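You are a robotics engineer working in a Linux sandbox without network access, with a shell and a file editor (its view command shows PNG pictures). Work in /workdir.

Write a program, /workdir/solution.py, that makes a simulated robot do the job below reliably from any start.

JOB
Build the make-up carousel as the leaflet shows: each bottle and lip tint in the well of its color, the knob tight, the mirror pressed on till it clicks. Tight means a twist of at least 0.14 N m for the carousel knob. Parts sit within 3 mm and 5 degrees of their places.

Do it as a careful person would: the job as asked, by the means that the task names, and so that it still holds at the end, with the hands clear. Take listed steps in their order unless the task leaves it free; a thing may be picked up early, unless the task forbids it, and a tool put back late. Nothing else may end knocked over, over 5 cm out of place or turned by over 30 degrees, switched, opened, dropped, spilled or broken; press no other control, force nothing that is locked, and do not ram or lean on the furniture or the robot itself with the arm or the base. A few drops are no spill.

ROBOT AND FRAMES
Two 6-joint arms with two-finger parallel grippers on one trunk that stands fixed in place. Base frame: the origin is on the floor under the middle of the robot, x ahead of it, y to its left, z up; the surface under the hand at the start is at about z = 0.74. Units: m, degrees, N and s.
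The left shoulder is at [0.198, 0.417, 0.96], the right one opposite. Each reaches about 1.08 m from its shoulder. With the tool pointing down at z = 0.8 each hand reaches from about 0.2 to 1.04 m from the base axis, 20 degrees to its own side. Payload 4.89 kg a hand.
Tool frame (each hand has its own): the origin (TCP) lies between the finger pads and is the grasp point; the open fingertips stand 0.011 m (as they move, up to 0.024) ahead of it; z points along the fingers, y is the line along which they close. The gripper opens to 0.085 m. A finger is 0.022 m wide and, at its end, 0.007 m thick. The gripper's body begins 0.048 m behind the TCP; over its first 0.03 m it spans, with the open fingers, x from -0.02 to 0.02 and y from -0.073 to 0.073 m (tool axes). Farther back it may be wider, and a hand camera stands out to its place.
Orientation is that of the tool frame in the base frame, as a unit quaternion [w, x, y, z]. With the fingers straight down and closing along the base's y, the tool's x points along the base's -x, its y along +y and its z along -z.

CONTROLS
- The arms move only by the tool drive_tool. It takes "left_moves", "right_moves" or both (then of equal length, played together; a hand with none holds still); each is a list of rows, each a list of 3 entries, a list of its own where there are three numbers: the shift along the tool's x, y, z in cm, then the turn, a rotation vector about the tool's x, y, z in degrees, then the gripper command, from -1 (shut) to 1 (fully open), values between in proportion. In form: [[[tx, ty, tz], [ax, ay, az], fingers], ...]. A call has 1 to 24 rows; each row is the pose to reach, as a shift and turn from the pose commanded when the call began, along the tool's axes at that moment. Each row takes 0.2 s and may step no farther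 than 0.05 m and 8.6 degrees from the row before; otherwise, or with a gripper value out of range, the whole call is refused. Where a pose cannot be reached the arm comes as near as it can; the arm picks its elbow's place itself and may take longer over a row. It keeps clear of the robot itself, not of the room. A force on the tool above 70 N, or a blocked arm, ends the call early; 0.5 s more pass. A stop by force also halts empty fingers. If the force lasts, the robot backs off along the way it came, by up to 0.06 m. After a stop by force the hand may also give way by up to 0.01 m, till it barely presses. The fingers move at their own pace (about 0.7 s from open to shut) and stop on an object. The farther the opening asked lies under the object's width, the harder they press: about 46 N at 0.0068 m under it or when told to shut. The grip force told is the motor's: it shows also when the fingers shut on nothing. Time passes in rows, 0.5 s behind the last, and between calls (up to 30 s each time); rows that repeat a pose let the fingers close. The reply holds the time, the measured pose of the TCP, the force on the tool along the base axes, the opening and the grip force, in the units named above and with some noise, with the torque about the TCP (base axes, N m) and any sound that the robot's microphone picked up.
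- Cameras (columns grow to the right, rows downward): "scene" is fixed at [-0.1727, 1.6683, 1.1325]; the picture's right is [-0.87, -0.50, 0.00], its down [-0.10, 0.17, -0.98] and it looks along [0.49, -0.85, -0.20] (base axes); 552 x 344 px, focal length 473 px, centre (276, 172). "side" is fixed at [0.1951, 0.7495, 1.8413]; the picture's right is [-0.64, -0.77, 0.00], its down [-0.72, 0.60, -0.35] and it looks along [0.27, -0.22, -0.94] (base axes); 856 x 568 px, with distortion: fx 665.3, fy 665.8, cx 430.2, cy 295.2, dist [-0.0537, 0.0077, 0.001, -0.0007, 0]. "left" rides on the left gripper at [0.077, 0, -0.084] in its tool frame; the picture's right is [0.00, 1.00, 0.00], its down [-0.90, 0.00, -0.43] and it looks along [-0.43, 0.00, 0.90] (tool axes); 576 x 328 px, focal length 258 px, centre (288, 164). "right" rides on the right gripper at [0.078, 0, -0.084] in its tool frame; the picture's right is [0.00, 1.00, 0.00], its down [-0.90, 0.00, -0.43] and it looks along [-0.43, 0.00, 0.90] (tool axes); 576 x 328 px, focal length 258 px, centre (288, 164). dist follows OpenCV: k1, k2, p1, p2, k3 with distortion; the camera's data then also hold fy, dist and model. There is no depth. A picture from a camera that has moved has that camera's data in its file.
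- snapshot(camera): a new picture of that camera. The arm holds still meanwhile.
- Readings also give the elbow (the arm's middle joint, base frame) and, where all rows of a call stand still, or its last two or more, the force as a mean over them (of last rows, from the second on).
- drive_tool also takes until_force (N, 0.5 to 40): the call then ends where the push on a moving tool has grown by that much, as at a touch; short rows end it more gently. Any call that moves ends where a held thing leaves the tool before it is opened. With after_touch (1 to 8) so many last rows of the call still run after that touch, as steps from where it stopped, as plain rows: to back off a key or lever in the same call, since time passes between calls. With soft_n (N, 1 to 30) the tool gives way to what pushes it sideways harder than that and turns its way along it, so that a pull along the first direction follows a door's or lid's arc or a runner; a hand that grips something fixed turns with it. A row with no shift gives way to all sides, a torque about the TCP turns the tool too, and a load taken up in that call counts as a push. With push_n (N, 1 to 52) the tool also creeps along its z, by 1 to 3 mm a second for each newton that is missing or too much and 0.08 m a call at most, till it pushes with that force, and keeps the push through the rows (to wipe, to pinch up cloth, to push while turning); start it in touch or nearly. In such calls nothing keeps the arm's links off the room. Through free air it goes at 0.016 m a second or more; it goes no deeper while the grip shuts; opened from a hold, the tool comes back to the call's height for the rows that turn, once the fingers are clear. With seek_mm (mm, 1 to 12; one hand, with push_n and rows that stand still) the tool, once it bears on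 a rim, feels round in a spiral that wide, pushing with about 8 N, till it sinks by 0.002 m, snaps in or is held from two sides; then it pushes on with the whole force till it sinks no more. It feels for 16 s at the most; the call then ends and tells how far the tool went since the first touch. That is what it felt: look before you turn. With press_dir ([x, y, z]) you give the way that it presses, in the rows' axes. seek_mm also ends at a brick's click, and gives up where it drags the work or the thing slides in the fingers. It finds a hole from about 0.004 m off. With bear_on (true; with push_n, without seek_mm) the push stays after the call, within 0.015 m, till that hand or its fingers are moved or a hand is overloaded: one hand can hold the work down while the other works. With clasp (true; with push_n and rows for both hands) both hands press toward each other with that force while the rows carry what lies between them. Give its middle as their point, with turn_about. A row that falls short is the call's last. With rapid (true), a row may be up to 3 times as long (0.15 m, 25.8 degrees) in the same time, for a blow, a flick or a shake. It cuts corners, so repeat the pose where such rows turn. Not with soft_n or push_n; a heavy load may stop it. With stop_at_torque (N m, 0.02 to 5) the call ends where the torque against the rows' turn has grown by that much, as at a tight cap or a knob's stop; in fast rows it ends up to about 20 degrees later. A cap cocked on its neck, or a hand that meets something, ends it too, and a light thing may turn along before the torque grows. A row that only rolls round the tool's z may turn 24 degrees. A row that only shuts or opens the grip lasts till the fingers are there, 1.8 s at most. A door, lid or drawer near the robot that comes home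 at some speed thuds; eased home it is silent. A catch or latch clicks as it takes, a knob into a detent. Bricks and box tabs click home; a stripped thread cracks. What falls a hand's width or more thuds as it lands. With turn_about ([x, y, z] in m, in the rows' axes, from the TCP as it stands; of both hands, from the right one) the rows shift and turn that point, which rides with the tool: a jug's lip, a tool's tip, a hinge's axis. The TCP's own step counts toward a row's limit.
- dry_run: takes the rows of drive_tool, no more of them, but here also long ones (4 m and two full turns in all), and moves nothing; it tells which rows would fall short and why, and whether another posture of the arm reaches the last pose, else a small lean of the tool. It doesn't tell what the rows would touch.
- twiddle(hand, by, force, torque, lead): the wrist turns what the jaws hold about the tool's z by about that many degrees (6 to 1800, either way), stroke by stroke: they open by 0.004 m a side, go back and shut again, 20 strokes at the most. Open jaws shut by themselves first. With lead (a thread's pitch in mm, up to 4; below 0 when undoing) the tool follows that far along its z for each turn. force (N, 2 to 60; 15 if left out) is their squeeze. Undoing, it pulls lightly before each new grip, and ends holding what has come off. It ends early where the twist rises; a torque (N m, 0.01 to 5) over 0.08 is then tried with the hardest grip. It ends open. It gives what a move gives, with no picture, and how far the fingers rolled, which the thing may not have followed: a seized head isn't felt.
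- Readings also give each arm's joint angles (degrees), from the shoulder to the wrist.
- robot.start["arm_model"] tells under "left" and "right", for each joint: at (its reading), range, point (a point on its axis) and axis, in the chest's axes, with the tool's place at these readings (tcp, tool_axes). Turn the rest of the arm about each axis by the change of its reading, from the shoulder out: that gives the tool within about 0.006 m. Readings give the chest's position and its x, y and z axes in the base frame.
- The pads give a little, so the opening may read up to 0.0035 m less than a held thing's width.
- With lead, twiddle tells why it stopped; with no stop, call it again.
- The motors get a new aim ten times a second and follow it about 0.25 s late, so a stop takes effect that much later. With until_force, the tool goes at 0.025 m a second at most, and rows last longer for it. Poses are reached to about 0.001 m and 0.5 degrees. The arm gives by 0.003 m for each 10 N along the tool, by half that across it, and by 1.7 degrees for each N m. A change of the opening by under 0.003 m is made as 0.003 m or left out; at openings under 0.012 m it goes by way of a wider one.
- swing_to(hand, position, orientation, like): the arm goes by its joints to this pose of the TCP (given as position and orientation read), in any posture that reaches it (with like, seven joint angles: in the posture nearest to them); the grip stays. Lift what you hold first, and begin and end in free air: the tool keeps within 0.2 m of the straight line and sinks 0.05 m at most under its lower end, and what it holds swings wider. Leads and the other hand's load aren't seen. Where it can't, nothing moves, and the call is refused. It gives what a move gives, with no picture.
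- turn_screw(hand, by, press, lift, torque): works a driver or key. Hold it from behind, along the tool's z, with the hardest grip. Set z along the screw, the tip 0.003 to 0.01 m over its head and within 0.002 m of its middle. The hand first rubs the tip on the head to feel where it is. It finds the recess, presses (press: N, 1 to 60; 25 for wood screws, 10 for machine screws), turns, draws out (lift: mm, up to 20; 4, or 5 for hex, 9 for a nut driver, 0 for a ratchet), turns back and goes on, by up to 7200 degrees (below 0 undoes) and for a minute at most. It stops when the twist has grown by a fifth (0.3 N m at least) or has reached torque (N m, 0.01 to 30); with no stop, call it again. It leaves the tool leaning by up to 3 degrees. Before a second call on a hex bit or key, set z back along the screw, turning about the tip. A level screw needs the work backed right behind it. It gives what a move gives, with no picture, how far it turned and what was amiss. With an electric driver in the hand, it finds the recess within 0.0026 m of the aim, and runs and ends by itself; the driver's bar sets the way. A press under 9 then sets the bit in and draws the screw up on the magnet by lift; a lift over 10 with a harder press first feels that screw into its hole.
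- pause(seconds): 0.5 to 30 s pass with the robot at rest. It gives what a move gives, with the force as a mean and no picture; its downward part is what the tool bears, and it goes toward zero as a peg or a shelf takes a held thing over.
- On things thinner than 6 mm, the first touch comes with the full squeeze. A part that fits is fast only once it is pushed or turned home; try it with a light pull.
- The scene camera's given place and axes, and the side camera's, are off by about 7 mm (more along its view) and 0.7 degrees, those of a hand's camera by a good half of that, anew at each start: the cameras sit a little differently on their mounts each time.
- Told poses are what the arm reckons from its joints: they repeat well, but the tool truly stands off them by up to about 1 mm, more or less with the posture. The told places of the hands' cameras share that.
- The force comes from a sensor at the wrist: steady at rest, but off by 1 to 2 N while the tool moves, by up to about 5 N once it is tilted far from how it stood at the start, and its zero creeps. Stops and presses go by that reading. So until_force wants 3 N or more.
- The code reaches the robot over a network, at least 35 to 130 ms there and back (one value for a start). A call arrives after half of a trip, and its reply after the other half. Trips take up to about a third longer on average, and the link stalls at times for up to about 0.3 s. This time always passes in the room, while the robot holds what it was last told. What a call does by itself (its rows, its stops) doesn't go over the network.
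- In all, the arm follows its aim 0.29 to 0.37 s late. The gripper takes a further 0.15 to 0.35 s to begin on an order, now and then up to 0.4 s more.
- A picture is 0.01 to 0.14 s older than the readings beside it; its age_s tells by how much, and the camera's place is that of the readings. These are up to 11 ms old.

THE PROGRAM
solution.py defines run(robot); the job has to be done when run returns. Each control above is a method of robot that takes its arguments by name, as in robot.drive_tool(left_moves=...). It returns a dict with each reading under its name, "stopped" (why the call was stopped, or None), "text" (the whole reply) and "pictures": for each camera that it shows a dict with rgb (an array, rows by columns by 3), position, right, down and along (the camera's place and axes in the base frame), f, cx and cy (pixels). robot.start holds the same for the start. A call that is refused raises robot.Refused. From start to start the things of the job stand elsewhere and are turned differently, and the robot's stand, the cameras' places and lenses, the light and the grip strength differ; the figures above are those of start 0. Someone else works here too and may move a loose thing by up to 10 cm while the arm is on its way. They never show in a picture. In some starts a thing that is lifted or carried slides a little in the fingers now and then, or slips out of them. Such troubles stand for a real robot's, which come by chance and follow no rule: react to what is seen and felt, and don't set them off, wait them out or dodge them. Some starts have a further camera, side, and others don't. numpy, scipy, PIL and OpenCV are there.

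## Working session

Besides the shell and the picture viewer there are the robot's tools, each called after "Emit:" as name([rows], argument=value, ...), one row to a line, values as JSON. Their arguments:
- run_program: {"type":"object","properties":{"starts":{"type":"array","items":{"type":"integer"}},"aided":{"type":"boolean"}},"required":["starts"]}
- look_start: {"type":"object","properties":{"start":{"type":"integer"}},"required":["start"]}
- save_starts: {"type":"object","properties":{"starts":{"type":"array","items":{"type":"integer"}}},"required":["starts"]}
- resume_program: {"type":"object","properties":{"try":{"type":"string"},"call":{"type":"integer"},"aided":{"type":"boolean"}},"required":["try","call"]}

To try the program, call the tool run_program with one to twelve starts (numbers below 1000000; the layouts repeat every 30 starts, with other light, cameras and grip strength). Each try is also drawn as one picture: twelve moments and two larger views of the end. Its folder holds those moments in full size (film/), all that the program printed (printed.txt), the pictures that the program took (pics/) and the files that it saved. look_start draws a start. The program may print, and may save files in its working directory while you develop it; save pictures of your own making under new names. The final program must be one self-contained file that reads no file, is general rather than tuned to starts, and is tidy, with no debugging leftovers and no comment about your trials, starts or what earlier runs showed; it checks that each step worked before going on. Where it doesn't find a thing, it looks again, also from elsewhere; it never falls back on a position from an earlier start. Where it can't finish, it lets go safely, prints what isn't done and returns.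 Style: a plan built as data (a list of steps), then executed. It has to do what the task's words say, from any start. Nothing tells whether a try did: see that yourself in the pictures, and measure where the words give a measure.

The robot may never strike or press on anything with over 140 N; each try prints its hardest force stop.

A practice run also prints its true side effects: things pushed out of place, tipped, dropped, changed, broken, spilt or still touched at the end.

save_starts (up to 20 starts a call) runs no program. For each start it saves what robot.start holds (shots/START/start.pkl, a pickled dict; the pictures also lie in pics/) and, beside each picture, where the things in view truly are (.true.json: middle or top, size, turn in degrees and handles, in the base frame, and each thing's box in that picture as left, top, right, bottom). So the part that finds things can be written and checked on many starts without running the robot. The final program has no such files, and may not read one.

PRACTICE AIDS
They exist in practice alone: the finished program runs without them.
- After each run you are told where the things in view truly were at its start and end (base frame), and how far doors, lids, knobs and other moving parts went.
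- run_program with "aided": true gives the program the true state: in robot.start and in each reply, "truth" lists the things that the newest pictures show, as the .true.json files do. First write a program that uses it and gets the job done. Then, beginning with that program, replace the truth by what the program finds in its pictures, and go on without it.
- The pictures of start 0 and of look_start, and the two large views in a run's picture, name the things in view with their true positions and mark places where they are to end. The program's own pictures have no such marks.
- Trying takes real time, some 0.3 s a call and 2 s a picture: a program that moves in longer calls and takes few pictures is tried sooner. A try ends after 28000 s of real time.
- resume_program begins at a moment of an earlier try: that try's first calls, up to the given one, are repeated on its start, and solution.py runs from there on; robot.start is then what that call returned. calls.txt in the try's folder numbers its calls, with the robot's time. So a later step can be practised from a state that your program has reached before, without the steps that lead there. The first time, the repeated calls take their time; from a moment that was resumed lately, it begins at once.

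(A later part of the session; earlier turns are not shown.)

```bash
cd /workdir; wc -l src/*.py; ls exp runs | head -120
```

```text
   210 src/a_geometry.py
   122 src/b_parts.py
   112 src/c_gripper.py
   318 src/d_fit.py
   104 src/f_scene.py
   268 src/g_hand.py
   266 src/h_search.py
   208 src/i_grasp.py
   207 src/j_look.py
   338 src/k_work.py
    30 src/l_plan.py
  2183 total
exp:
d1.py
d2.py
d3.py
d4.py
det.py
dev.py
dims.py
dm.py
dm2.py
dm3.py
dm4.py
e1.py
e2.py
e3.py
e3b.py
e4.py
e5.py
g.py
lib.py
ov.py
plan.py
q.py
show.py
sub.py
t1.py
v6.py
x.py
xbase.py

runs:
003_start1
004_start1
005_start1
006_start1
007_start15
007_start25
007_start8
008_start0
008_start10
008_start12
008_start13
008_start16
008_start17
008_start2
008_start4
008_start5
008_start6
008_start7
008_start9
009_start7
010_start1
011_start1
012_start1
013_start1
014_start1
015_start1
016_start1
017_start1
018_start1
019_start1
020_start1
021_start1
022_start1
023_start1
024_start1
025_start1
026_start1
027_start1
028_start1
029_start1
029_start2
029_start3
```

```bash
cd /workdir; cat src/a_geometry.py src/b_parts.py src/c_gripper.py
```

```text
import collections
import contextlib
import functools
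import itertools
import math
from dataclasses import dataclass, replace

import cv2
import numpy as np
from scipy import ndimage
from scipy.spatial import KDTree
from scipy.spatial.transform import Rotation

# ---------------------------------------------------------------------------
# Frames and solids
# ---------------------------------------------------------------------------

MM = 0.001
UP = np.array([0.0, 0.0, 1.0])
BOX_CORNERS = np.array(list(itertools.product((-1.0, 1.0), repeat=3)))
RIM_POINTS = np.array([[np.cos(a), np.sin(a), z] for a in np.arange(20) * np.pi / 10 for z in (-1, 1)])


def unit(vector):
    vector = np.asarray(vector, float)
    return vector / (np.linalg.norm(vector, axis=-1, keepdims=True) + 1e-12)


def turn(x=0.0, y=0.0, z=0.0):
    """The rotation matrix of a rotation vector in degrees."""
    return cv2.Rodrigues(np.radians([float(x), float(y), float(z)]))[0]


def turn_of(matrix):
    """The rotation vector of a rotation matrix, in degrees."""
    return Rotation.from_matrix(matrix).as_rotvec(degrees=True)


def turn_onto(source, target):
    """The shortest rotation that takes one direction to another."""
    return Rotation.align_vectors([target], [source])[0].as_matrix()


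def angle_between(a, b):
    return float(np.degrees(np.arccos(np.clip(unit(a) @ unit(b), -1.0, 1.0))))


def bearing_of(vector):
    return float(np.degrees(np.arctan2(vector[1], vector[0])))


def toward(degrees):
    return np.array([np.cos(np.radians(degrees)), np.sin(np.radians(degrees)), 0.0])


def wrap(degrees, period=360.0):
    return (degrees + period / 2) % period - period / 2


def flat_distance(a, b):
    return float(np.hypot(a[0] - b[0], a[1] - b[1]))


class Pose:
    """A rigid frame: its origin p and its axes, the columns of R."""

    def __init__(self, p=(0.0, 0.0, 0.0), R=None):
        self.p = np.array(p, float)
        self.R = np.eye(3) if R is None else np.array(R, float)

    def __matmul__(self, other):
        if isinstance(other, Pose):
            return Pose(self.p + self.R @ other.p, self.R @ other.R)
        return np.asarray(other, float) @ self.R.T + self.p

    @property
    def inverse(self):
        return Pose(-self.R.T @ self.p, self.R.T)

    @property
    def axis(self):
        return self.R[:, 2]

    @property
    def tilt(self):
        return angle_between(self.axis, UP)

    def moved(self, shift):
        return Pose(self.p + shift, self.R)

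    def raised(self, height):
        return self.moved(UP * height)

    def turned(self, rotation, about):
        return Pose(about + rotation @ (self.p - about), rotation @ self.R)

    def blend(self, other, share):
        rotation = turn(*(turn_of(self.R.T @ other.R) * share))
        return Pose(self.p + (other.p - self.p) * share, self.R @ rotation)

    def gap(self, other):
        """Distance and angle to another frame."""
        return (float(np.linalg.norm(other.p - self.p)),
                float(np.linalg.norm(turn_of(self.R.T @ other.R))))


@dataclass
class Piece:
    """A cylinder about its z or a box, with its paint and the edges that show well."""
    pose: Pose
    half: np.ndarray
    round: bool
    paint: str = ""
    edges: str = ""

    @property
    def solid(self):
        return self.half[2] > 0

    def corners(self, grow=0.0):
        """The corners of the box, or points round both rims of the cylinder."""
        return self.pose @ ((RIM_POINTS if self.round else BOX_CORNERS) * (self.half + grow))


def cylinder(radius, low, high, paint="", edges="", at=(0.0, 0.0), axes=None):
    """A cylinder in millimetres; edges names its top rim, bottom rim and sides (t, b, s)."""
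    frame = Pose(np.array([*at, 0.0][:3]) * MM, axes)
    return Piece(frame @ Pose([0, 0, (low + high) / 2 * MM]),
                 np.array([radius, radius, (high - low) / 2]) * MM, True, paint, edges)


def box(xs, ys, zs, paint="", edges="", frame=None):
    """A box from three ranges in millimetres; edges names those along x, y and z."""
    spans = np.sort(np.array([xs, ys, zs], float)) * MM
    return Piece((frame or Pose()) @ Pose(spans.mean(1)), (spans[:, 1] - spans[:, 0]) / 2,
                 False, paint, edges)


class Solids:
    """Pieces, each in its place, laid out for ray casting and distance queries."""

    def __init__(self, *placed):
        poses = [pose @ piece.pose for pose, pieces in placed for piece in pieces if piece.solid]
        self.pieces = [piece for _, pieces in placed for piece in pieces if piece.solid]
        self.p = np.array([pose.p for pose in poses]).reshape(-1, 3)
        self.R = np.array([pose.R for pose in poses]).reshape(-1, 3, 3)
        self.half = np.array([piece.half for piece in self.pieces]).reshape(-1, 3)
        self.round = np.array([piece.round for piece in self.pieces], bool)

    def corners(self):
        return np.vstack([Pose(p, R) @ piece.pose.inverse @ piece.corners()
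                          for p, R, piece in zip(self.p, self.R, self.pieces)])

    def distance(self, points):
        """Signed distance of each point to the nearest piece."""
        local = np.abs((points[None] - self.p[:, None]) @ self.R)
        radial = np.hypot(local[self.round, :, 0], local[self.round, :, 1])
        local[self.round, :, 0], local[self.round, :, 1] = radial, 0.0
        out = local - self.half[:, None]
        outside = np.sqrt((np.maximum(out, 0.0) ** 2).sum(2))
        return (outside + np.minimum(out.max(2), 0.0)).min(0, initial=np.inf)

    def cast(self, origin, rays, grow=0.0):
        """Where each ray first meets a piece, in lengths of the ray, and which piece."""
        if not self.pieces:
            return np.full(len(rays), np.inf), np.zeros(len(rays), int)
        half = np.maximum(self.half + grow, 1e-6)[:, None]
        start = (origin - self.p)[:, None] @ self.R
        way = rays[None] @ self.R + 1e-12
        ends = (-half - start) / way, (half - start) / way
        enter, leave = np.minimum(*ends), np.maximum(*ends)
        enter, leave = enter.max(2), leave.min(2)
        o, d = start[self.round, :, :2], way[self.round, :, :2]
        a, b = (d * d).sum(2), (o * d).sum(2)
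        square = b * b - a * ((o * o).sum(2) - half[self.round, :, 0] ** 2)
        root = np.sqrt(np.maximum(square, 0.0))
        enter[self.round] = np.maximum(enter[self.round],
                                       np.where(square > 0, (-b - root) / a, np.inf))
        leave[self.round] = np.minimum(leave[self.round], (root - b) / a)
        depth = np.where((enter < leave) & (enter > 0), enter, np.inf)
        return depth.min(0), depth.argmin(0)

    def lowest(self, frame=Pose()):
        """The height of the lowest point, with the pieces given in that frame."""
        drop = np.abs(frame.R[2] @ self.R) * self.half
        across = np.where(self.round, np.hypot(drop[:, 0], drop[:, 1]), drop[:, 0] + drop[:, 1])
        return float(((frame @ self.p)[:, 2] - across - drop[:, 2]).min())


def extent_of(pieces):
    """A radius about their frame's origin that holds all the pieces."""
    return max(math.hypot(*piece.pose.p) + math.hypot(*piece.half[piece.round:]) for piece in pieces)


def surface_points(pieces, spacing):
    """Points that cover the surfaces of the pieces."""
    clouds = []
    for piece in Solids((Pose(), pieces)).pieces:
        ticks = [np.linspace(-h, h, int(np.ceil(2 * h / spacing)) + 1) for h in piece.half]
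        grid = np.stack(np.meshgrid(*ticks), -1).reshape(-1, 3)
        grid = grid[(np.abs(grid) >= piece.half - 1e-9).any(1)]
        if piece.round:
            square = np.abs(grid[:, :2]).max(1, keepdims=True)
            grid[:, :2] = unit(grid[:, :2]) * square
        clouds.append(piece.pose @ grid)
    cloud = np.vstack(clouds)
    return cloud[np.unique(np.round(cloud / (0.6 * spacing)), axis=0, return_index=True)[1]]


# ---------------------------------------------------------------------------
# The parts of the kit. Each frame stands in the middle of the part's underside.
# ---------------------------------------------------------------------------

BOTTLES = ("red", "teal", "yellow", "blue")
TINTS = ("pink", "orange", "purple", "brown")
KIT = ("foot", "bearing", "large tier", *["divider"] * 4, *[f"{colour} bottle" for colour in BOTTLES], "spacer",
       "small tier", "washer", "knob", *[f"{colour} tint" for colour in TINTS], "mirror")
TABLE_LEVEL, TRAY_THICKNESS = 0.740, 0.008
PLATE = 5.2
SLOT_RADIUS = 57.0
MIRROR_RADIUS, MIRROR_CENTRE = 26.1, 41.1
WELLS = {colour: toward(45 + 90 * i)[:2] * 65.0 for i, colour in enumerate(BOTTLES)}
WELLS |= {colour: toward(90 * i)[:2] * 38.0 for i, colour in enumerate(TINTS)}


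def rim(radius, level, at=(0.0, 0.0)):
    """A round edge that takes up no room, as that of a hole or a thin lip."""
    return cylinder(radius, level, level, "", "t", at)


def slot_pieces(index):
    frame = Pose(R=turn(z=90 * index))
    return [box((35, 81), (side * 2.25, side * 5.25), (PLATE, 16.6), "cream", "x", frame)
            for side in (-1, 1)] + [
        box((start, start + 3), (-5.3, 5.3), (PLATE, 15), "cream", "", frame)
        for start in (25.5, 85.6)]


def well_pieces(colours, radius, top):
    return [cylinder(radius, PLATE, top, colour, "tbs", WELLS[colour]) for colour in colours]


@dataclass
class Shape:
    """A kind of part.

    symmetry: the turn about its axis after which it looks the same, 0 for a round part.
    flips: either end may be up. tilts: the tilts at which it can rest.
    """
    pieces: list
    height: float
    symmetry: float = 0.0
    flips: bool = False
    tilts: tuple = (0,)

    def __post_init__(self):
        self.cloud = surface_points(self.pieces, 4 * MM)
        self.middle = UP * self.height / 2
        self.radius = float(np.hypot(self.cloud[:, 0], self.cloud[:, 1]).max())
        self.shiny = {piece.paint for piece in self.pieces} <= {"gold", "steel", ""}
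        self.extent = float(np.linalg.norm(self.cloud - self.middle, axis=1).max())

    def stances(self):
        """Its poses at rest, with its middle over the origin."""
        poses = [Pose(-turn(x=tilt) @ self.middle, turn(x=tilt)) for tilt in self.tilts]
        poses = [pose.raised(-Solids((pose, self.pieces)).lowest()) for pose in poses]
        return [Pose() if pose.tilt < 1 else pose for pose in poses]


SHAPES = {
    "foot": Shape([cylinder(60, 0, 4), cylinder(70, 4, 17, "marble", "tb"), cylinder(67.1, 17, 20.3, "marble", "t"),
                   cylinder(4.7, 20.3, 146.5, "", "s"), cylinder(3.9, 146.5, 160.3, "", "ts")], 0.1615),
    "bearing": Shape([cylinder(23.8, 0.3, 8.5, "steel", "tb"), rim(5.1, 8.5)], 0.0088, 0, True, (0, 15)),
    "large tier": Shape([cylinder(92, 0, PLATE, "cream"), rim(92.2, 7.7), cylinder(13, PLATE, 33.5, "cream", "ts"),
                         rim(5.1, 33.5), *well_pieces(BOTTLES, 17.05, 16.0),
                         *[piece for i in range(4) for piece in slot_pieces(i)]], 0.034, 360),
    "divider": Shape([box((-28, 28), (-2, 2), (2, 40.5), "rose", "z"), box((-26, 26), (-2, 2), (0, 3), "rose"),
                      box((-18.5, 18.5), (-2, 2), (0, 50), "rose", "x"),
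                      *[cylinder(radius, -2, 2, "rose", "s", (side * (28 - radius), 0, level), turn(x=90))
                        for side in (-1, 1) for radius, level in ((2, 2), (9.5, 40.5))]], 0.050, 180, True, (0, 90)),
    "spacer": Shape([cylinder(12.7, 0, 45.9, "gold", "tbs"), rim(6.7, 45.9)], 0.046, 0, True, (0, 90)),
    "small tier": Shape([cylinder(54, 0, PLATE, "cream"), rim(54.3, 7.7), cylinder(12.9, PLATE, 37.6, "cream", "ts"),
                         rim(5.2, 37.6), *well_pieces(TINTS, 12.0, 16.4)], 0.038, 360),
    "washer": Shape([cylinder(12.8, 0, 1.5, "iron", "t"), rim(4.4, 1.5)], 0.0015, 0, True),
    "knob": Shape([cylinder(13.5, 0, 1.5, "gold"), cylinder(15, 1.5, 15.7, "gold", "tbs"),
                   cylinder(12, 15.7, 19.2, "gold"), cylinder(5, 19.2, 29, "gold", "ts"), rim(4.2, 0)], 0.0295, tilts=(0, 22, 90, 127)),
    "mirror": Shape([cylinder(10.7, 0, 12.2, "gold", "tbs"), cylinder(6, 12.2, 16, "gold"),
                     *[cylinder(radius, -half, half, "gold", edges, (0, 0, MIRROR_CENTRE), turn(x=90))
                       for radius, half, edges in ((MIRROR_RADIUS, 1.0, "tb"), (24.3, 3.8, ""))]],
                    0.067, 180, tilts=(97,)),
    "cup": Shape([cylinder(12.3, 0, 6, "shade", "tb"), rim(9.6, 6)], 0.006),
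    "peg": Shape([cylinder(4.2, 0, 10, "shade", "tbs")], 0.010),
    "pedestal": Shape([cylinder(8, 0, 8.8), cylinder(4.2, 8.8, 14.8, "", "t")], 0.015),
    "rack": Shape([box((-35, 35), (side * 2.4, side * 6.4), (0, 10)) for side in (-1, 1)], 0.010, 180),
}
SHAPES |= {f"{colour} bottle": Shape([cylinder(12, 0, 1.8, colour), cylinder(13.7, 1.8, 28, colour, "bs"),
                                      cylinder(11.5, 28, 33.6, colour), cylinder(7.85, 33.6, 61, "black", "tbs")],
                                     0.062, tilts=(0, 90))
           for colour in BOTTLES}
SHAPES |= {f"{colour} tint": Shape([cylinder(8.6, 0.5, 22, "gold", "bs"), cylinder(9, 22, 65.3, colour, "tbs")],
                                   0.066, tilts=(0, 90))
           for colour in TINTS}

# Parts that come on a stand, with the height at which they rest on it.
STANDS = {"divider": ("rack", 0.0), "washer": ("pedestal", 8.8 * MM)}
SHAPES |= {f"{kind} on {stand}": Shape(
    [replace(piece, pose=piece.pose.raised(height)) for piece in SHAPES[kind].pieces] + SHAPES[stand].pieces,
    SHAPES[kind].height + height, SHAPES[kind].symmetry) for kind, (stand, height) in STANDS.items()}


@dataclass(eq=False)
class Thing:
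    """A part as the program believes it to stand."""
    kind: str
    pose: Pose
    score: float = 0.0
    host: "Thing" = None

    @property
    def shape(self):
        return SHAPES[self.kind]

    @property
    def placed(self):
        return self.pose, self.shape.pieces

    @property
    def middle(self):
        return self.pose @ self.shape.middle


# ---------------------------------------------------------------------------
# The gripper's shape and the arm's kinematics
# ---------------------------------------------------------------------------

FULL_OPENING = 0.085
CAMERA_ON_TOOL = Pose([0.077, 0.0, -0.084],
                      np.array([[0, 1, 0], unit([-0.903, 0, -0.43]), unit([-0.43, 0, 0.903])]).T)


def tool_axes(heading, lean=0.0):
    """Fingers down, the camera looking toward heading; lean tips the fingers that way too."""
    return turn(z=heading) @ np.diag([-1.0, 1.0, -1.0]) @ turn(y=-lean)


def heading_of(axes):
    return bearing_of(axes[:, 1]) - 90.0


def tip_reach(opening):
    """How far the fingertips stand ahead of the TCP."""
    return float(np.sqrt(0.057 ** 2 - (opening / 2 - 0.0055) ** 2)) - 0.033


def link(start, end, width, thickness):
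    """A bar between two points (y, z) of the plane in which the fingers move."""
    along = np.subtract(end, start)
    frame = Pose(np.array([0, *start]) * MM, turn(x=-np.degrees(np.arctan2(*along))))
    return box((-width / 2, width / 2), (-thickness / 2, thickness / 2),
               (-3, np.linalg.norm(along) + 3), frame=frame)


def finger_pads(opening):
    face, tip = opening / 2 / MM, tip_reach(opening) / MM
    return [box((-11, 11), (side * face, side * (face + 7)), (tip - 37.5, tip))
            for side in (-1, 1)]


def gripper_pieces(opening):
    face, tip = opening / 2 / MM, tip_reach(opening) / MM
    elbow = 56 + 0.25 * face, -63 - 0.55 * face
    pieces = finger_pads(opening) + [
        box((-19, 19), (-30, 30), (-100, -48)),
        box((-14, 14), (-62, 62), (-100, -62)),
        cylinder(39, -290, -99),
        box((-54, -30), (-17, 17), (-122, -83)),
        box((-14, 14), (-14, 14), (-29, -2), frame=CAMERA_ON_TOOL),
        box((35, 75), (-7, 7), (-125, -101))]
    for side in (-1, 1):
        pieces += [
            box((-10, 10), (side * (face + 7), side * (face + 14)), (tip - 45, tip - 7)),
            box((-15, 15), (side * (face + 2), side * (face + 31)), (tip - 55, tip - 40)),
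            link((side * elbow[0], elbow[1]), (side * (face + 25), tip - 47), 30, 14),
            link((side * 13.5, -78), (side * (face + 8), tip - 45), 38, 12)]
    return pieces


class Kinematics:
    """Closed-form inverse kinematics of one arm, with its elbow up and its wrist outward."""
    UPPER_ARM, FOREARM, OFFSET, WRIST, TOOL = 0.425, 0.392, 0.134, 0.1, 0.242
    NEAREST = 0.29
    ELBOW_RANGE, WRIST_RANGE, ROLL_RANGE = (14.0, 156.0), (25.0, 155.0), 168.0

    def __init__(self, start, side):
        model = start["arm_model"][side]
        self.base = np.add(model["point"][0], start["chest position"])
        self.sense = model["axis"][0][2]

    def wrist_centre(self, pose):
        return pose.p - self.TOOL * pose.axis

    def solve(self, pose):
        """Six joint angles and the places of shoulder, elbow and wrist joints, or None."""
        wrist = self.wrist_centre(pose) - self.base
        radius = np.hypot(wrist[0], wrist[1])
        if radius < self.NEAREST:
            return None
        swing = bearing_of(wrist) - self.sense * np.degrees(np.arcsin(self.OFFSET / radius))
        out, left = toward(swing), toward(swing + 90)
        hinge = unit(np.cross(pose.axis, left))
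        reach = wrist - self.WRIST * hinge
        x, z = reach @ out, reach[2]
        cosine = ((x * x + z * z - self.UPPER_ARM ** 2 - self.FOREARM ** 2)
                  / (2 * self.UPPER_ARM * self.FOREARM))
        if abs(cosine) > 1:
            return None
        elbow = np.arccos(cosine)
        lift = np.arctan2(x, z) - np.arctan2(self.FOREARM * np.sin(elbow),
                                             self.UPPER_ARM + self.FOREARM * cosine)
        joints = np.degrees([
            self.sense * np.radians(swing), lift, elbow,
            lift + elbow - np.arctan2(-hinge[2], hinge @ out),
            np.arccos(self.sense * pose.axis @ left),
            self.sense * np.arctan2(pose.R[:, 1] @ hinge, -pose.R[:, 0] @ hinge)])
        if not (self.ELBOW_RANGE[0] < joints[2] < self.ELBOW_RANGE[1]
                and self.WRIST_RANGE[0] < joints[4] < self.WRIST_RANGE[1]
                and abs(joints[5]) < self.ROLL_RANGE and joints[3] < 260):
            return None
        bend = self.UPPER_ARM * (np.sin(lift) * out + np.cos(lift) * UP)
        beside = self.sense * self.OFFSET * left
        return joints, self.base + np.array([beside, bend + beside, bend, reach - beside,
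                                             reach, wrist])

    def strain(self, pose):
        """How near the pose lies to the arm's limits: 0 at ease, 1 at a limit."""
        joints, points = self.solve(pose)
        spare = [(joints[2] - self.ELBOW_RANGE[0]) / 25, (self.ELBOW_RANGE[1] - joints[2]) / 8,
                 (joints[4] - self.WRIST_RANGE[0]) / 20, (self.WRIST_RANGE[1] - joints[4]) / 20,
                 (self.ROLL_RANGE - abs(joints[5])) / 25,
                 (flat_distance(points[-1], self.base) - self.NEAREST) / 0.04]
        return max(0.0, 1 - min(spare))
```

```bash
cd /workdir; cat src/d_fit.py src/f_scene.py
```

```text
# ---------------------------------------------------------------------------
# Pictures, and fitting a part's edges to them
# ---------------------------------------------------------------------------

EDGE_CHANNELS = np.array([[0.30, 0.45, 0.15], [0.70, -0.70, 0.0], [-0.30, -0.30, 0.60]], np.float32)
FAINT_EDGE = 2.0
DIRECTIONS = 12


TRAY_HUE = np.array([0.08, 0.23])

# Each paint against the tray, in logarithms: the corners of its patch of hues (red and blue
# over green), the spread about that patch, and its range of brightness.
PAINTS = {
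    "tray": ([(0.0, -0.04), (0.0, 0.02)], 0.04, (-0.9, 0.4)),
    "wood": ([(0.02, -0.37), (0.11, -0.56)], 0.035, (-0.4, 0.7)),
    "shade": ([(0.0, -0.12), (0.0, 0.04)], 0.05, (-1.6, -0.4)),
    "marble": ([(-0.06, -0.20), (-0.05, -0.27)], 0.04, (0.15, 1.2)),
    "cream": ([(-0.03, -0.29), (0.01, -0.37)], 0.04, (-0.2, 0.9)),
    "steel": ([(-0.08, -0.20), (-0.04, -0.34)], 0.04, (-0.6, 1.2)),
    "iron": ([(-0.04, -0.10), (-0.05, -0.33)], 0.04, (-1.1, -0.3)),
    "black": ([(-0.03, -0.08), (-0.04, -0.30)], 0.07, (-2.5, -0.55)),
    "rose": ([(0.19, -0.21), (0.27, -0.25)], 0.05, (-0.7, 0.7)),
    "gold": ([(0.17, -0.3), (0.26, -0.6), (0.32, -1.2), (0.2, -1.1), (0.0, -0.7), (-0.04, -0.48), (0.14, -0.5)],
             0.035, (-1.1, 1.0)),
    "red": ([(0.85, -0.2), (1.9, -0.2), (1.9, 0.05), (0.95, 0.0)], 0.09, (-1.6, -0.1)),
    "teal": ([(-0.50, -0.18), (-2.00, -0.24)], 0.12, (-1.4, 0.4)),
    "yellow": ([(0.14, -1.00), (0.13, -2.30)], 0.09, (-0.8, 0.5)),
    "blue": ([(-0.17, 0.30), (-0.55, 0.80)], 0.11, (-1.5, 0.3)),
    "pink": ([(0.45, 0.00), (0.78, 0.10)], 0.08, (-0.6, 0.7)),
    "orange": ([(0.55, -0.75), (0.70, -1.40)], 0.11, (-0.8, 0.5)),
    "purple": ([(0.38, 0.35), (0.70, 0.85)], 0.11, (-1.4, 0.4)),
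    "brown": ([(0.33, -0.27), (0.47, -0.38), (0.52, -0.6), (0.36, -0.55)], 0.04, (-1.7, -0.2)),
}


@functools.cache
def hue_chart(name):
    """How much each hue, in hundredths from -2.5 on, looks like the paint."""
    corners, spread, _ = PAINTS[name]
    outside = np.ones((500, 500), np.uint8)
    cv2.fillPoly(outside, [np.round((np.array(corners) + 2.5) * 100).astype(np.int32)], 0)
    return np.exp(-0.5 * (cv2.distanceTransform(outside, cv2.DIST_L2, 5) / (100 * spread)) ** 2)


class Camera:
    """A hand's camera: its lens, and as they are learnt, its place on the tool and the tray's colour in it."""

    def __init__(self, picture, tool):
        axes = np.array([picture["right"], picture["down"], picture["along"]]).T
        self.given = tool.inverse @ Pose(picture["position"], Rotation.from_matrix(axes).as_matrix())
        self.error = Pose()
        self.focal = picture["f"]
        self.centre = np.array([picture["cx"], picture["cy"]]) - 0.5
        self.size = np.array(np.shape(picture["rgb"])[1::-1])
        self.tray_colour = np.append(TRAY_HUE, 4.7)
        self.calibrated = False


class Sight:
    """What a hand's camera has before it, with the tool in some pose."""

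    def __init__(self, device, tool, opening, load=None, grip=None):
        self.device, self.tool, self.load = device, tool, load
        self.focal, self.centre, self.size = device.focal, device.centre, device.size
        self.hand = [(tool, gripper_pieces(opening))] + ([(tool @ grip, load.shape.pieces)] if load else [])

    @property
    def camera(self):
        return self.tool @ self.device.given @ self.device.error

    def project(self, points):
        local = self.camera.inverse @ points
        return self.centre + self.focal * local[..., :2] / np.maximum(local[..., 2:], 1e-4)

    def rays(self, pixels):
        plane = (np.asarray(pixels, float) - self.centre) / self.focal
        return np.concatenate([plane, np.ones_like(plane[..., :1])], -1) @ self.camera.R.T

    def contains(self, pixels, border=4):
        return ((pixels > border) & (pixels < self.size - 1 - border)).all(-1)


class View(Sight):
    """A sight with its picture."""

    def __init__(self, rgb, *sight):
        super().__init__(*sight)
        rgb = cv2.GaussianBlur(np.asarray(rgb, np.float32), (0, 0), 0.7)
        self.channels = rgb @ EDGE_CHANNELS.T
        logs = np.log(rgb + 6)
        colour = np.dstack([logs[..., [0, 2]] - logs[..., 1:2], np.log(rgb.mean(2) + 6)])
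        on_tray = (np.linalg.norm(colour[..., :2] - TRAY_HUE, axis=2) < 0.1) & (colour[..., 2] > 3.9)
        if on_tray.mean() > 0.05:
            self.device.tray_colour = np.median(colour[on_tray], 0)
        self.colour = colour - self.device.tray_colour.astype(np.float32)
        self.paints = {}

    def paint(self, name):
        """How much each pixel looks like the paint, from 0 to 1."""
        if name not in self.paints:
            hue = cv2.remap(hue_chart(name), (self.colour[..., :2] + 2.5) * 100, None, cv2.INTER_LINEAR)
            beyond = self.colour[..., 2] - np.clip(self.colour[..., 2], *PAINTS[name][2])
            self.paints[name] = hue * np.exp(-0.5 * (beyond / 0.15) ** 2)
            if name == "gold":
                self.paints[name] *= 1 - self.paint("wood")
        return self.paints[name]

    def edge_maps(self):
        """Thinned and blurred edges, one map for each direction, stacked below one another."""
        gx, gy = (cv2.Sobel(self.channels, -1, *order, ksize=3, scale=0.125) for order in ((1, 0), (0, 1)))
        xx, xy, yy = (gx * gx).sum(2), (gx * gy).sum(2), (gy * gy).sum(2)
        angle = 0.5 * np.arctan2(2 * xy, xx - yy)
        strength = np.sqrt(np.hypot(2 * xy, xx - yy))
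        here = np.stack(np.meshgrid(*(np.arange(n, dtype=np.float32) for n in self.size)), -1)
        across = np.dstack([np.cos(angle), np.sin(angle)])
        beside = [cv2.remap(strength, here + side * across, None, cv2.INTER_LINEAR) for side in (-1, 1)]
        crest = (strength >= np.maximum(*beside)) * np.clip((strength - 0.4 * FAINT_EDGE) / (1.6 * FAINT_EDGE), 0, 1)
        off = [np.abs(wrap(np.degrees(angle) - 180 * k / DIRECTIONS, 180)) for k in range(DIRECTIONS)]
        maps = np.vstack([crest * np.clip((30 - each) / 15, 0, 1) for each in off]).astype(np.float32)
        return np.minimum(cv2.GaussianBlur(maps, (0, 0), 0.9) * 2.6, 1.0)

    def edge_support(self, pixels, normals):
        """How well an edge of the right direction passes through each pixel, from 0 to 1."""
        direction = np.round(np.arctan2(normals[..., 1], normals[..., 0]) * DIRECTIONS / np.pi) % DIRECTIONS
        return sample(self.edge_maps, pixels + direction[..., None] * [0, self.size[1]])

    def pixels_around(self, thing, count):
        """A grid of about count by count pixels over the thing."""
        corners = self.project(thing.pose @ thing.shape.cloud[::5])
        low, high = np.maximum(corners.min(0) - 3, 1), np.minimum(corners.max(0) + 3, self.size - 2)
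        step = max(1.0, np.sqrt(np.maximum(high - low, 0).prod()) / count)
        return np.stack(np.meshgrid(*(np.arange(a, b, step) for a, b in zip(low, high))), -1).reshape(-1, 2)

    def uncovered(self, things=()):
        """A mask of the pixels that neither the hand, its load nor these things cover."""
        mask = np.ones(self.size[::-1], np.float32)
        for pose, pieces in self.hand + [thing.placed for thing in things]:
            for piece in Solids((pose, pieces)).pieces:
                local = (self.camera.inverse @ pose) @ piece.corners(MM)
                if local[:, 2].min() > 0.005:
                    corners = self.centre + self.focal * local[:, :2] / local[:, 2:]
                    cv2.fillConvexPoly(mask, cv2.convexHull(corners.round().astype(np.int32)), 0.0)
        return mask


def sample(image, pixels):
    """The image's values at fractional pixel positions."""
    flat = np.asarray(pixels, np.float32).reshape(-1, 2)
    grid = np.pad(flat, ((0, -len(flat) % 256 if len(flat) else 256), (0, 0))).reshape(-1, 256, 2)
    values = cv2.remap(image, grid, None, cv2.INTER_LINEAR, borderMode=cv2.BORDER_REPLICATE)
    channels = image.shape[2:]
    return values.reshape(-1, *channels)[:len(flat)].reshape(*np.shape(pixels)[:-1], *channels)


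def piece_edges(piece, eye, spacing):
    """Points and directions along a piece's marked edges, in its own frame, seen from eye."""
    def line(start, end):
        count = max(2, int(np.linalg.norm(end - start) / spacing))
        shares = (np.arange(count)[:, None] + 0.5) / count
        return start + (end - start) * shares, np.tile(unit(end - start), (count, 1))

    if not piece.round:
        for index in [i for i, name in enumerate("xyz") if name in piece.edges]:
            for signs in itertools.product((-1, 1), repeat=2):
                yield line(*(piece.half * np.insert(signs, index, end) for end in (-1, 1)))
        return
    radius, height = piece.half[0], piece.half[2]
    angles = np.linspace(0, 2 * np.pi, max(12, int(2 * np.pi * radius / spacing)), endpoint=False)
    ring = np.stack([np.cos(angles), np.sin(angles), 0 * angles], 1)
    for name, level in (("t", height), ("b", -height)):
        if name in piece.edges:
            yield ring * radius + UP * level, ring[:, [1, 0, 2]] * [-1, 1, 0]
    away = np.hypot(eye[0], eye[1])
    if "s" in piece.edges and away > 1.2 * radius:
        for side in (-1, 1):
            rim = toward(bearing_of(eye) + side * np.degrees(np.arccos(radius / away))) * radius
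            yield line(rim - UP * height, rim + UP * height)


@dataclass
class Outline:
    """The edge points of a part that a view should show."""
    points: np.ndarray
    pixels: np.ndarray
    normals: np.ndarray
    share: float


def in_the_way(view, thing, others):
    """The gripper and those of the other placed parts that may hide some of the thing."""
    eye, middle = view.camera.p, thing.middle
    line = middle - eye
    near = view.hand[:1 if view.load and view.load.kind == thing.kind else 2]
    for pose, pieces in others:
        along = np.clip((pose.p - eye) @ line / (line @ line), 0.0, 1.0)
        if np.linalg.norm(eye + along * line - pose.p) < thing.shape.extent + extent_of(pieces):
            near.append((pose, pieces))
    return Solids(*near)


def outline(view, thing, others=(), step=3.0):
    eye, pose = view.camera.p, thing.pose
    distance = np.linalg.norm(thing.middle - eye)
    if not view.contains(view.project(thing.middle), -view.focal * thing.shape.extent / distance):
        return Outline(np.zeros((0, 3)), np.zeros((0, 2)), np.zeros((0, 2)), 0.0)
    points, directions = [np.zeros((0, 3))], [np.zeros((0, 3))]
    for piece in thing.shape.pieces:
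        frame = pose @ piece.pose
        for where, along in piece_edges(piece, frame.inverse @ eye, step * distance / view.focal):
            points.append(frame @ where)
            directions.append(along @ frame.R.T)
    points, directions = np.vstack(points), np.vstack(directions)
    facing = Solids(thing.placed).cast(eye, points - eye, -0.12 * MM)[0] > 0.999
    points, directions = points[facing], directions[facing]
    pixels = view.project(points)
    along = view.project(points + directions * MM) - pixels
    free = in_the_way(view, thing, others).cast(eye, points - eye, 0.6 * MM)[0] > 0.985
    keep = view.contains(pixels) & free
    return Outline(points[keep], pixels[keep], unit(along[keep])[:, ::-1] * [1, -1],
                   keep.sum() / max(1, len(keep)))


def edge_strength(view, pixels, normals):
    """How sharply the picture changes across the normals, less what it changes along them."""
    def change(way):
        step = sample(view.channels, pixels + way) - sample(view.channels, pixels - way)
        return np.linalg.norm(step, axis=-1) / 1.4

    return np.maximum(change(0.7 * normals) - 0.5 * change(0.7 * normals[..., ::-1] * [1, -1]), 0)


def nearest_edges(view, pixels, normals, reach):
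    """For each outline point the offset to the picture's edge, and a weight for it."""
    offsets = np.arange(-reach - 0.5, reach + 0.75, 0.5)
    normals = normals[:, None]
    strength = edge_strength(view, pixels[:, None] + offsets[:, None] * normals, normals)
    before, here, after = strength[:, :-2], strength[:, 1:-1], strength[:, 2:]
    merit = np.where((here >= before) & (here > after) & (here > FAINT_EDGE),
                     np.sqrt(here) * np.exp(-(offsets[1:-1] / reach) ** 2), 0.0)
    best = np.arange(len(merit)), merit.argmax(1)
    bend = np.minimum(before[best] - 2 * here[best] + after[best], -1e-6)
    offset = offsets[1:-1][best[1]] + 0.25 * np.clip((before[best] - after[best]) / bend, -2, 2)
    return offset, np.where(merit[best] > 0, np.minimum(here[best] / 8.0, 1.0), 0.0)


def best_shift(view, edges, reach):
    """The shift in pixels that lays the whole outline best on the picture's edges."""
    ticks = np.arange(-reach, reach + 0.5)
    shifts = np.stack(np.meshgrid(ticks, ticks), -1).reshape(-1, 2)
    merit = view.edge_support(edges.pixels + shifts[:, None], edges.normals).mean(1)
    return shifts[(merit * (1 - 0.1 * (shifts ** 2).sum(1) / reach ** 2)).argmax()]


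def edge_equations(view, pose, edges, reach, shift):
    """Offsets to the picture's edges, their weights, and how they change with part and camera."""
    offset, weight = nearest_edges(view, edges.pixels + shift, edges.normals, reach)
    weight = weight / (1 + (offset / (0.35 * reach)) ** 2) ** 2
    camera = view.camera
    local = camera.inverse @ edges.points
    depth = local[:, 2:]
    slope = view.focal / depth * np.hstack(
        [edges.normals, -(edges.normals * local[:, :2]).sum(1, keepdims=True) / depth])
    world, degree = slope @ camera.R.T, np.pi / 180
    by_part = np.hstack([world, np.cross(edges.points - pose.p, world) * degree])
    by_camera = -np.hstack([slope, np.cross(local, slope) * degree])
    return offset + edges.normals @ shift, weight, by_part, by_camera


class Tie:
    """How far a part may lie off a pose: in mm along and in degrees about a frame's axes."""

    def __init__(self, pose, shifts, turns, frame=None):
        frame = frame or Pose(pose.p)
        lever = np.cross(np.eye(3), frame.p - pose.p).T * np.pi / 180
        change = np.block([[frame.R.T, frame.R.T @ lever], [np.zeros((3, 3)), frame.R.T]])
        change /= np.append(np.multiply(shifts, MM), turns)[:, None]
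        self.pose, self.stiffness = Pose(pose.p, pose.R), change.T @ change

    def pull(self, pose):
        return self.stiffness @ np.append(self.pose.p - pose.p, turn_of(self.pose.R @ pose.R.T))


def fit(things, ties, views, others=(), search=0, reaches=(3, 2, 1.5, 1.5), mount_tie=None):
    """Moves the things, and with a tie for it the camera's mount, till their edges fit the views.

    With search, two rounds first look that many pixels around for each outline as a whole.
    """
    device, size = views[0].device, 6 * len(things) + 6
    for wide, reach in [(search, 2.5), (search // 2, 2.5)][:2 * bool(search)] + [(0, r) for r in reaches]:
        normal, right = np.zeros((size, size)), np.zeros(size)
        for index, (thing, tie) in enumerate(zip(things, ties)):
            own = np.arange(6) + 6 * index
            both = np.append(own, np.arange(size - 6, size))
            normal[np.ix_(own, own)] += tie.stiffness
            right[own] += tie.pull(thing.pose)
            around = [other.placed for other in [*things, *others] if other is not thing]
            for view in views:
                edges = outline(view, thing, around)
                if len(edges.points) < 10 or (wide and edges.share < 0.5):
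                    continue
                shift = best_shift(view, edges, wide) if wide else np.zeros(2)
                offset, weight, *slopes = edge_equations(view, thing.pose, edges, reach, shift)
                slopes = np.hstack(slopes)
                normal[np.ix_(both, both)] += slopes.T @ (slopes * weight[:, None])
                right[both] += slopes.T @ (weight * offset)
        if mount_tie:
            normal[-6:, -6:] += mount_tie.stiffness
            right[-6:] += mount_tie.pull(device.error)
            steps = np.linalg.solve(normal, right).reshape(-1, 6)
            device.error = device.error @ Pose(steps[-1, :3], turn(*steps[-1, 3:]))
        else:
            steps = np.linalg.solve(normal[:-6, :-6], right[:-6]).reshape(-1, 6)
        for thing, step in zip(things, steps):
            thing.pose = Pose(thing.pose.p + step[:3], turn(*step[3:]) @ thing.pose.R)


# ---------------------------------------------------------------------------
# What the program knows of the table
# ---------------------------------------------------------------------------

LEAFLET_LENGTH, LEAFLET_LEAN = 0.32, 24.0


class Scene:
    def __init__(self):
        self.level = TABLE_LEVEL + TRAY_THICKNESS
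        self.tray, self.tray_half = Pose(), np.zeros(2)
        self.tray_rim = self.leaflet = np.zeros((0, 3))
        self.things = []

    def set_tray(self, pose, half):
        self.tray, self.tray_half = pose, half
        corners = BOX_CORNERS[[0, 2, 6, 4, 0]] * [*half, 0]
        self.tray_rim = pose @ np.vstack([np.linspace(a, b, 160) for a, b in itertools.pairwise(corners)])

    def set_leaflet(self, left, right):
        """Covers the leaflet with points, given the ends of its lower edge."""
        back = np.cross(UP, unit(right - left))
        slope = np.cos(np.radians(LEAFLET_LEAN)) * UP + np.sin(np.radians(LEAFLET_LEAN)) * back
        edge = np.linspace(left, right, 45) - 0.006 * back
        self.leaflet = np.vstack([edge + slope * rise for rise in np.arange(0, LEAFLET_LENGTH, 0.01)])

    def past_tray_edge(self, points):
        """How far outside the tray's outline the points lie; below zero on the tray."""
        return (np.abs((self.tray.inverse @ points)[..., :2]) - self.tray_half).max(-1)

    def ground(self, points):
        return self.level - TRAY_THICKNESS * (self.past_tray_edge(points) > 0)

    def height_over_ground(self, points):
        return float((points[:, 2] - self.ground(points)).min())

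    def is_above_ground(self, solids, pose):
        corners = pose @ solids.corners
        return (self.height_over_ground(corners) > 0.4 * MM
                and (corners[:, 2].min() > self.level or clearance(solids, pose, self.tray_rim, MM) > 0.4 * MM))

    def besides(self, *things):
        return [thing for thing in self.things if thing not in things]

    def loose(self, kind=None):
        return [thing for thing in self.things
                if thing.host is None and thing.kind in KIT and kind in (None, thing.kind)]

    def one(self, kind):
        return next(thing for thing in self.things if thing.kind == kind)

    def missing(self):
        kinds = list(KIT)
        for thing in self.things:
            if thing.kind in kinds:
                kinds.remove(thing.kind)
        return kinds

    def riders(self, host):
        """All that has been put on the host, and on that in turn."""
        return [rider for thing in self.things if thing.host is host for rider in [thing, *self.riders(thing)]]

    def relocate(self, thing, pose):
        """Moves a part of the carousel with its riders; the rest of the carousel stays in line with it."""
        foot, shift = self.one("foot"), (pose.p - thing.pose.p) * [1, 1, 0]
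        for each in [foot, *self.riders(foot)]:
            each.pose = each.pose.moved(shift)
        change = pose @ thing.pose.inverse
        for each in [thing, *self.riders(thing)]:
            each.pose = change @ each.pose

    def obstacles(self, without=(), near=None):
        points = np.vstack([self.leaflet] + [thing.pose @ thing.shape.cloud for thing in self.besides(*without)])
        return points if near is None else points[np.linalg.norm(points - near, axis=1) < 0.36]

    def free_spots(self, thing, centre, count):
        """Places on the tray with the most room for the thing, at an easy reach from an arm's base."""
        spots = level_grid(self.tray, self.tray_half - thing.shape.radius - 0.015, 0.01).reshape(-1, 3)
        room = KDTree(self.obstacles([thing])[:, :2]).query(spots[:, :2])[0]
        room = np.minimum(room, np.linalg.norm(spots - self.one("foot").pose.p, axis=1) - SHAPES["large tier"].radius)
        merit = np.minimum(room, 0.09) - 0.15 * np.abs(np.linalg.norm((spots - centre)[:, :2], axis=1) - 0.58)
        merit[room < thing.shape.extent + 0.005] = -np.inf
        for _ in range(count):
            if merit.max() > -np.inf:
                spot = spots[merit.argmax()]
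                merit[np.linalg.norm(spots - spot, axis=1) < 0.06] = -np.inf
                yield spot


def level_grid(frame, half, pitch):
    xs, ys = (np.arange(-h, h + pitch / 2, pitch) for h in half)
    return frame @ np.stack(np.meshgrid(xs, ys, 0.0), -1)[:, :, 0]


def clearance(solids, frame, obstacles, within=0.02):
    """The least distance from solids, given in a frame, to obstacle points."""
    local = frame.inverse @ obstacles
    extent = (np.abs(solids.R) @ solids.half[..., None])[..., 0] + within
    low, high = solids.p - extent, solids.p + extent
    local = local[((local > low.min(0)) & (local < high.max(0))).all(1)]
    near = ((local > low[:, None]) & (local < high[:, None])).all(2).any(0)
    return float(solids.distance(local[near]).min(initial=within))
```

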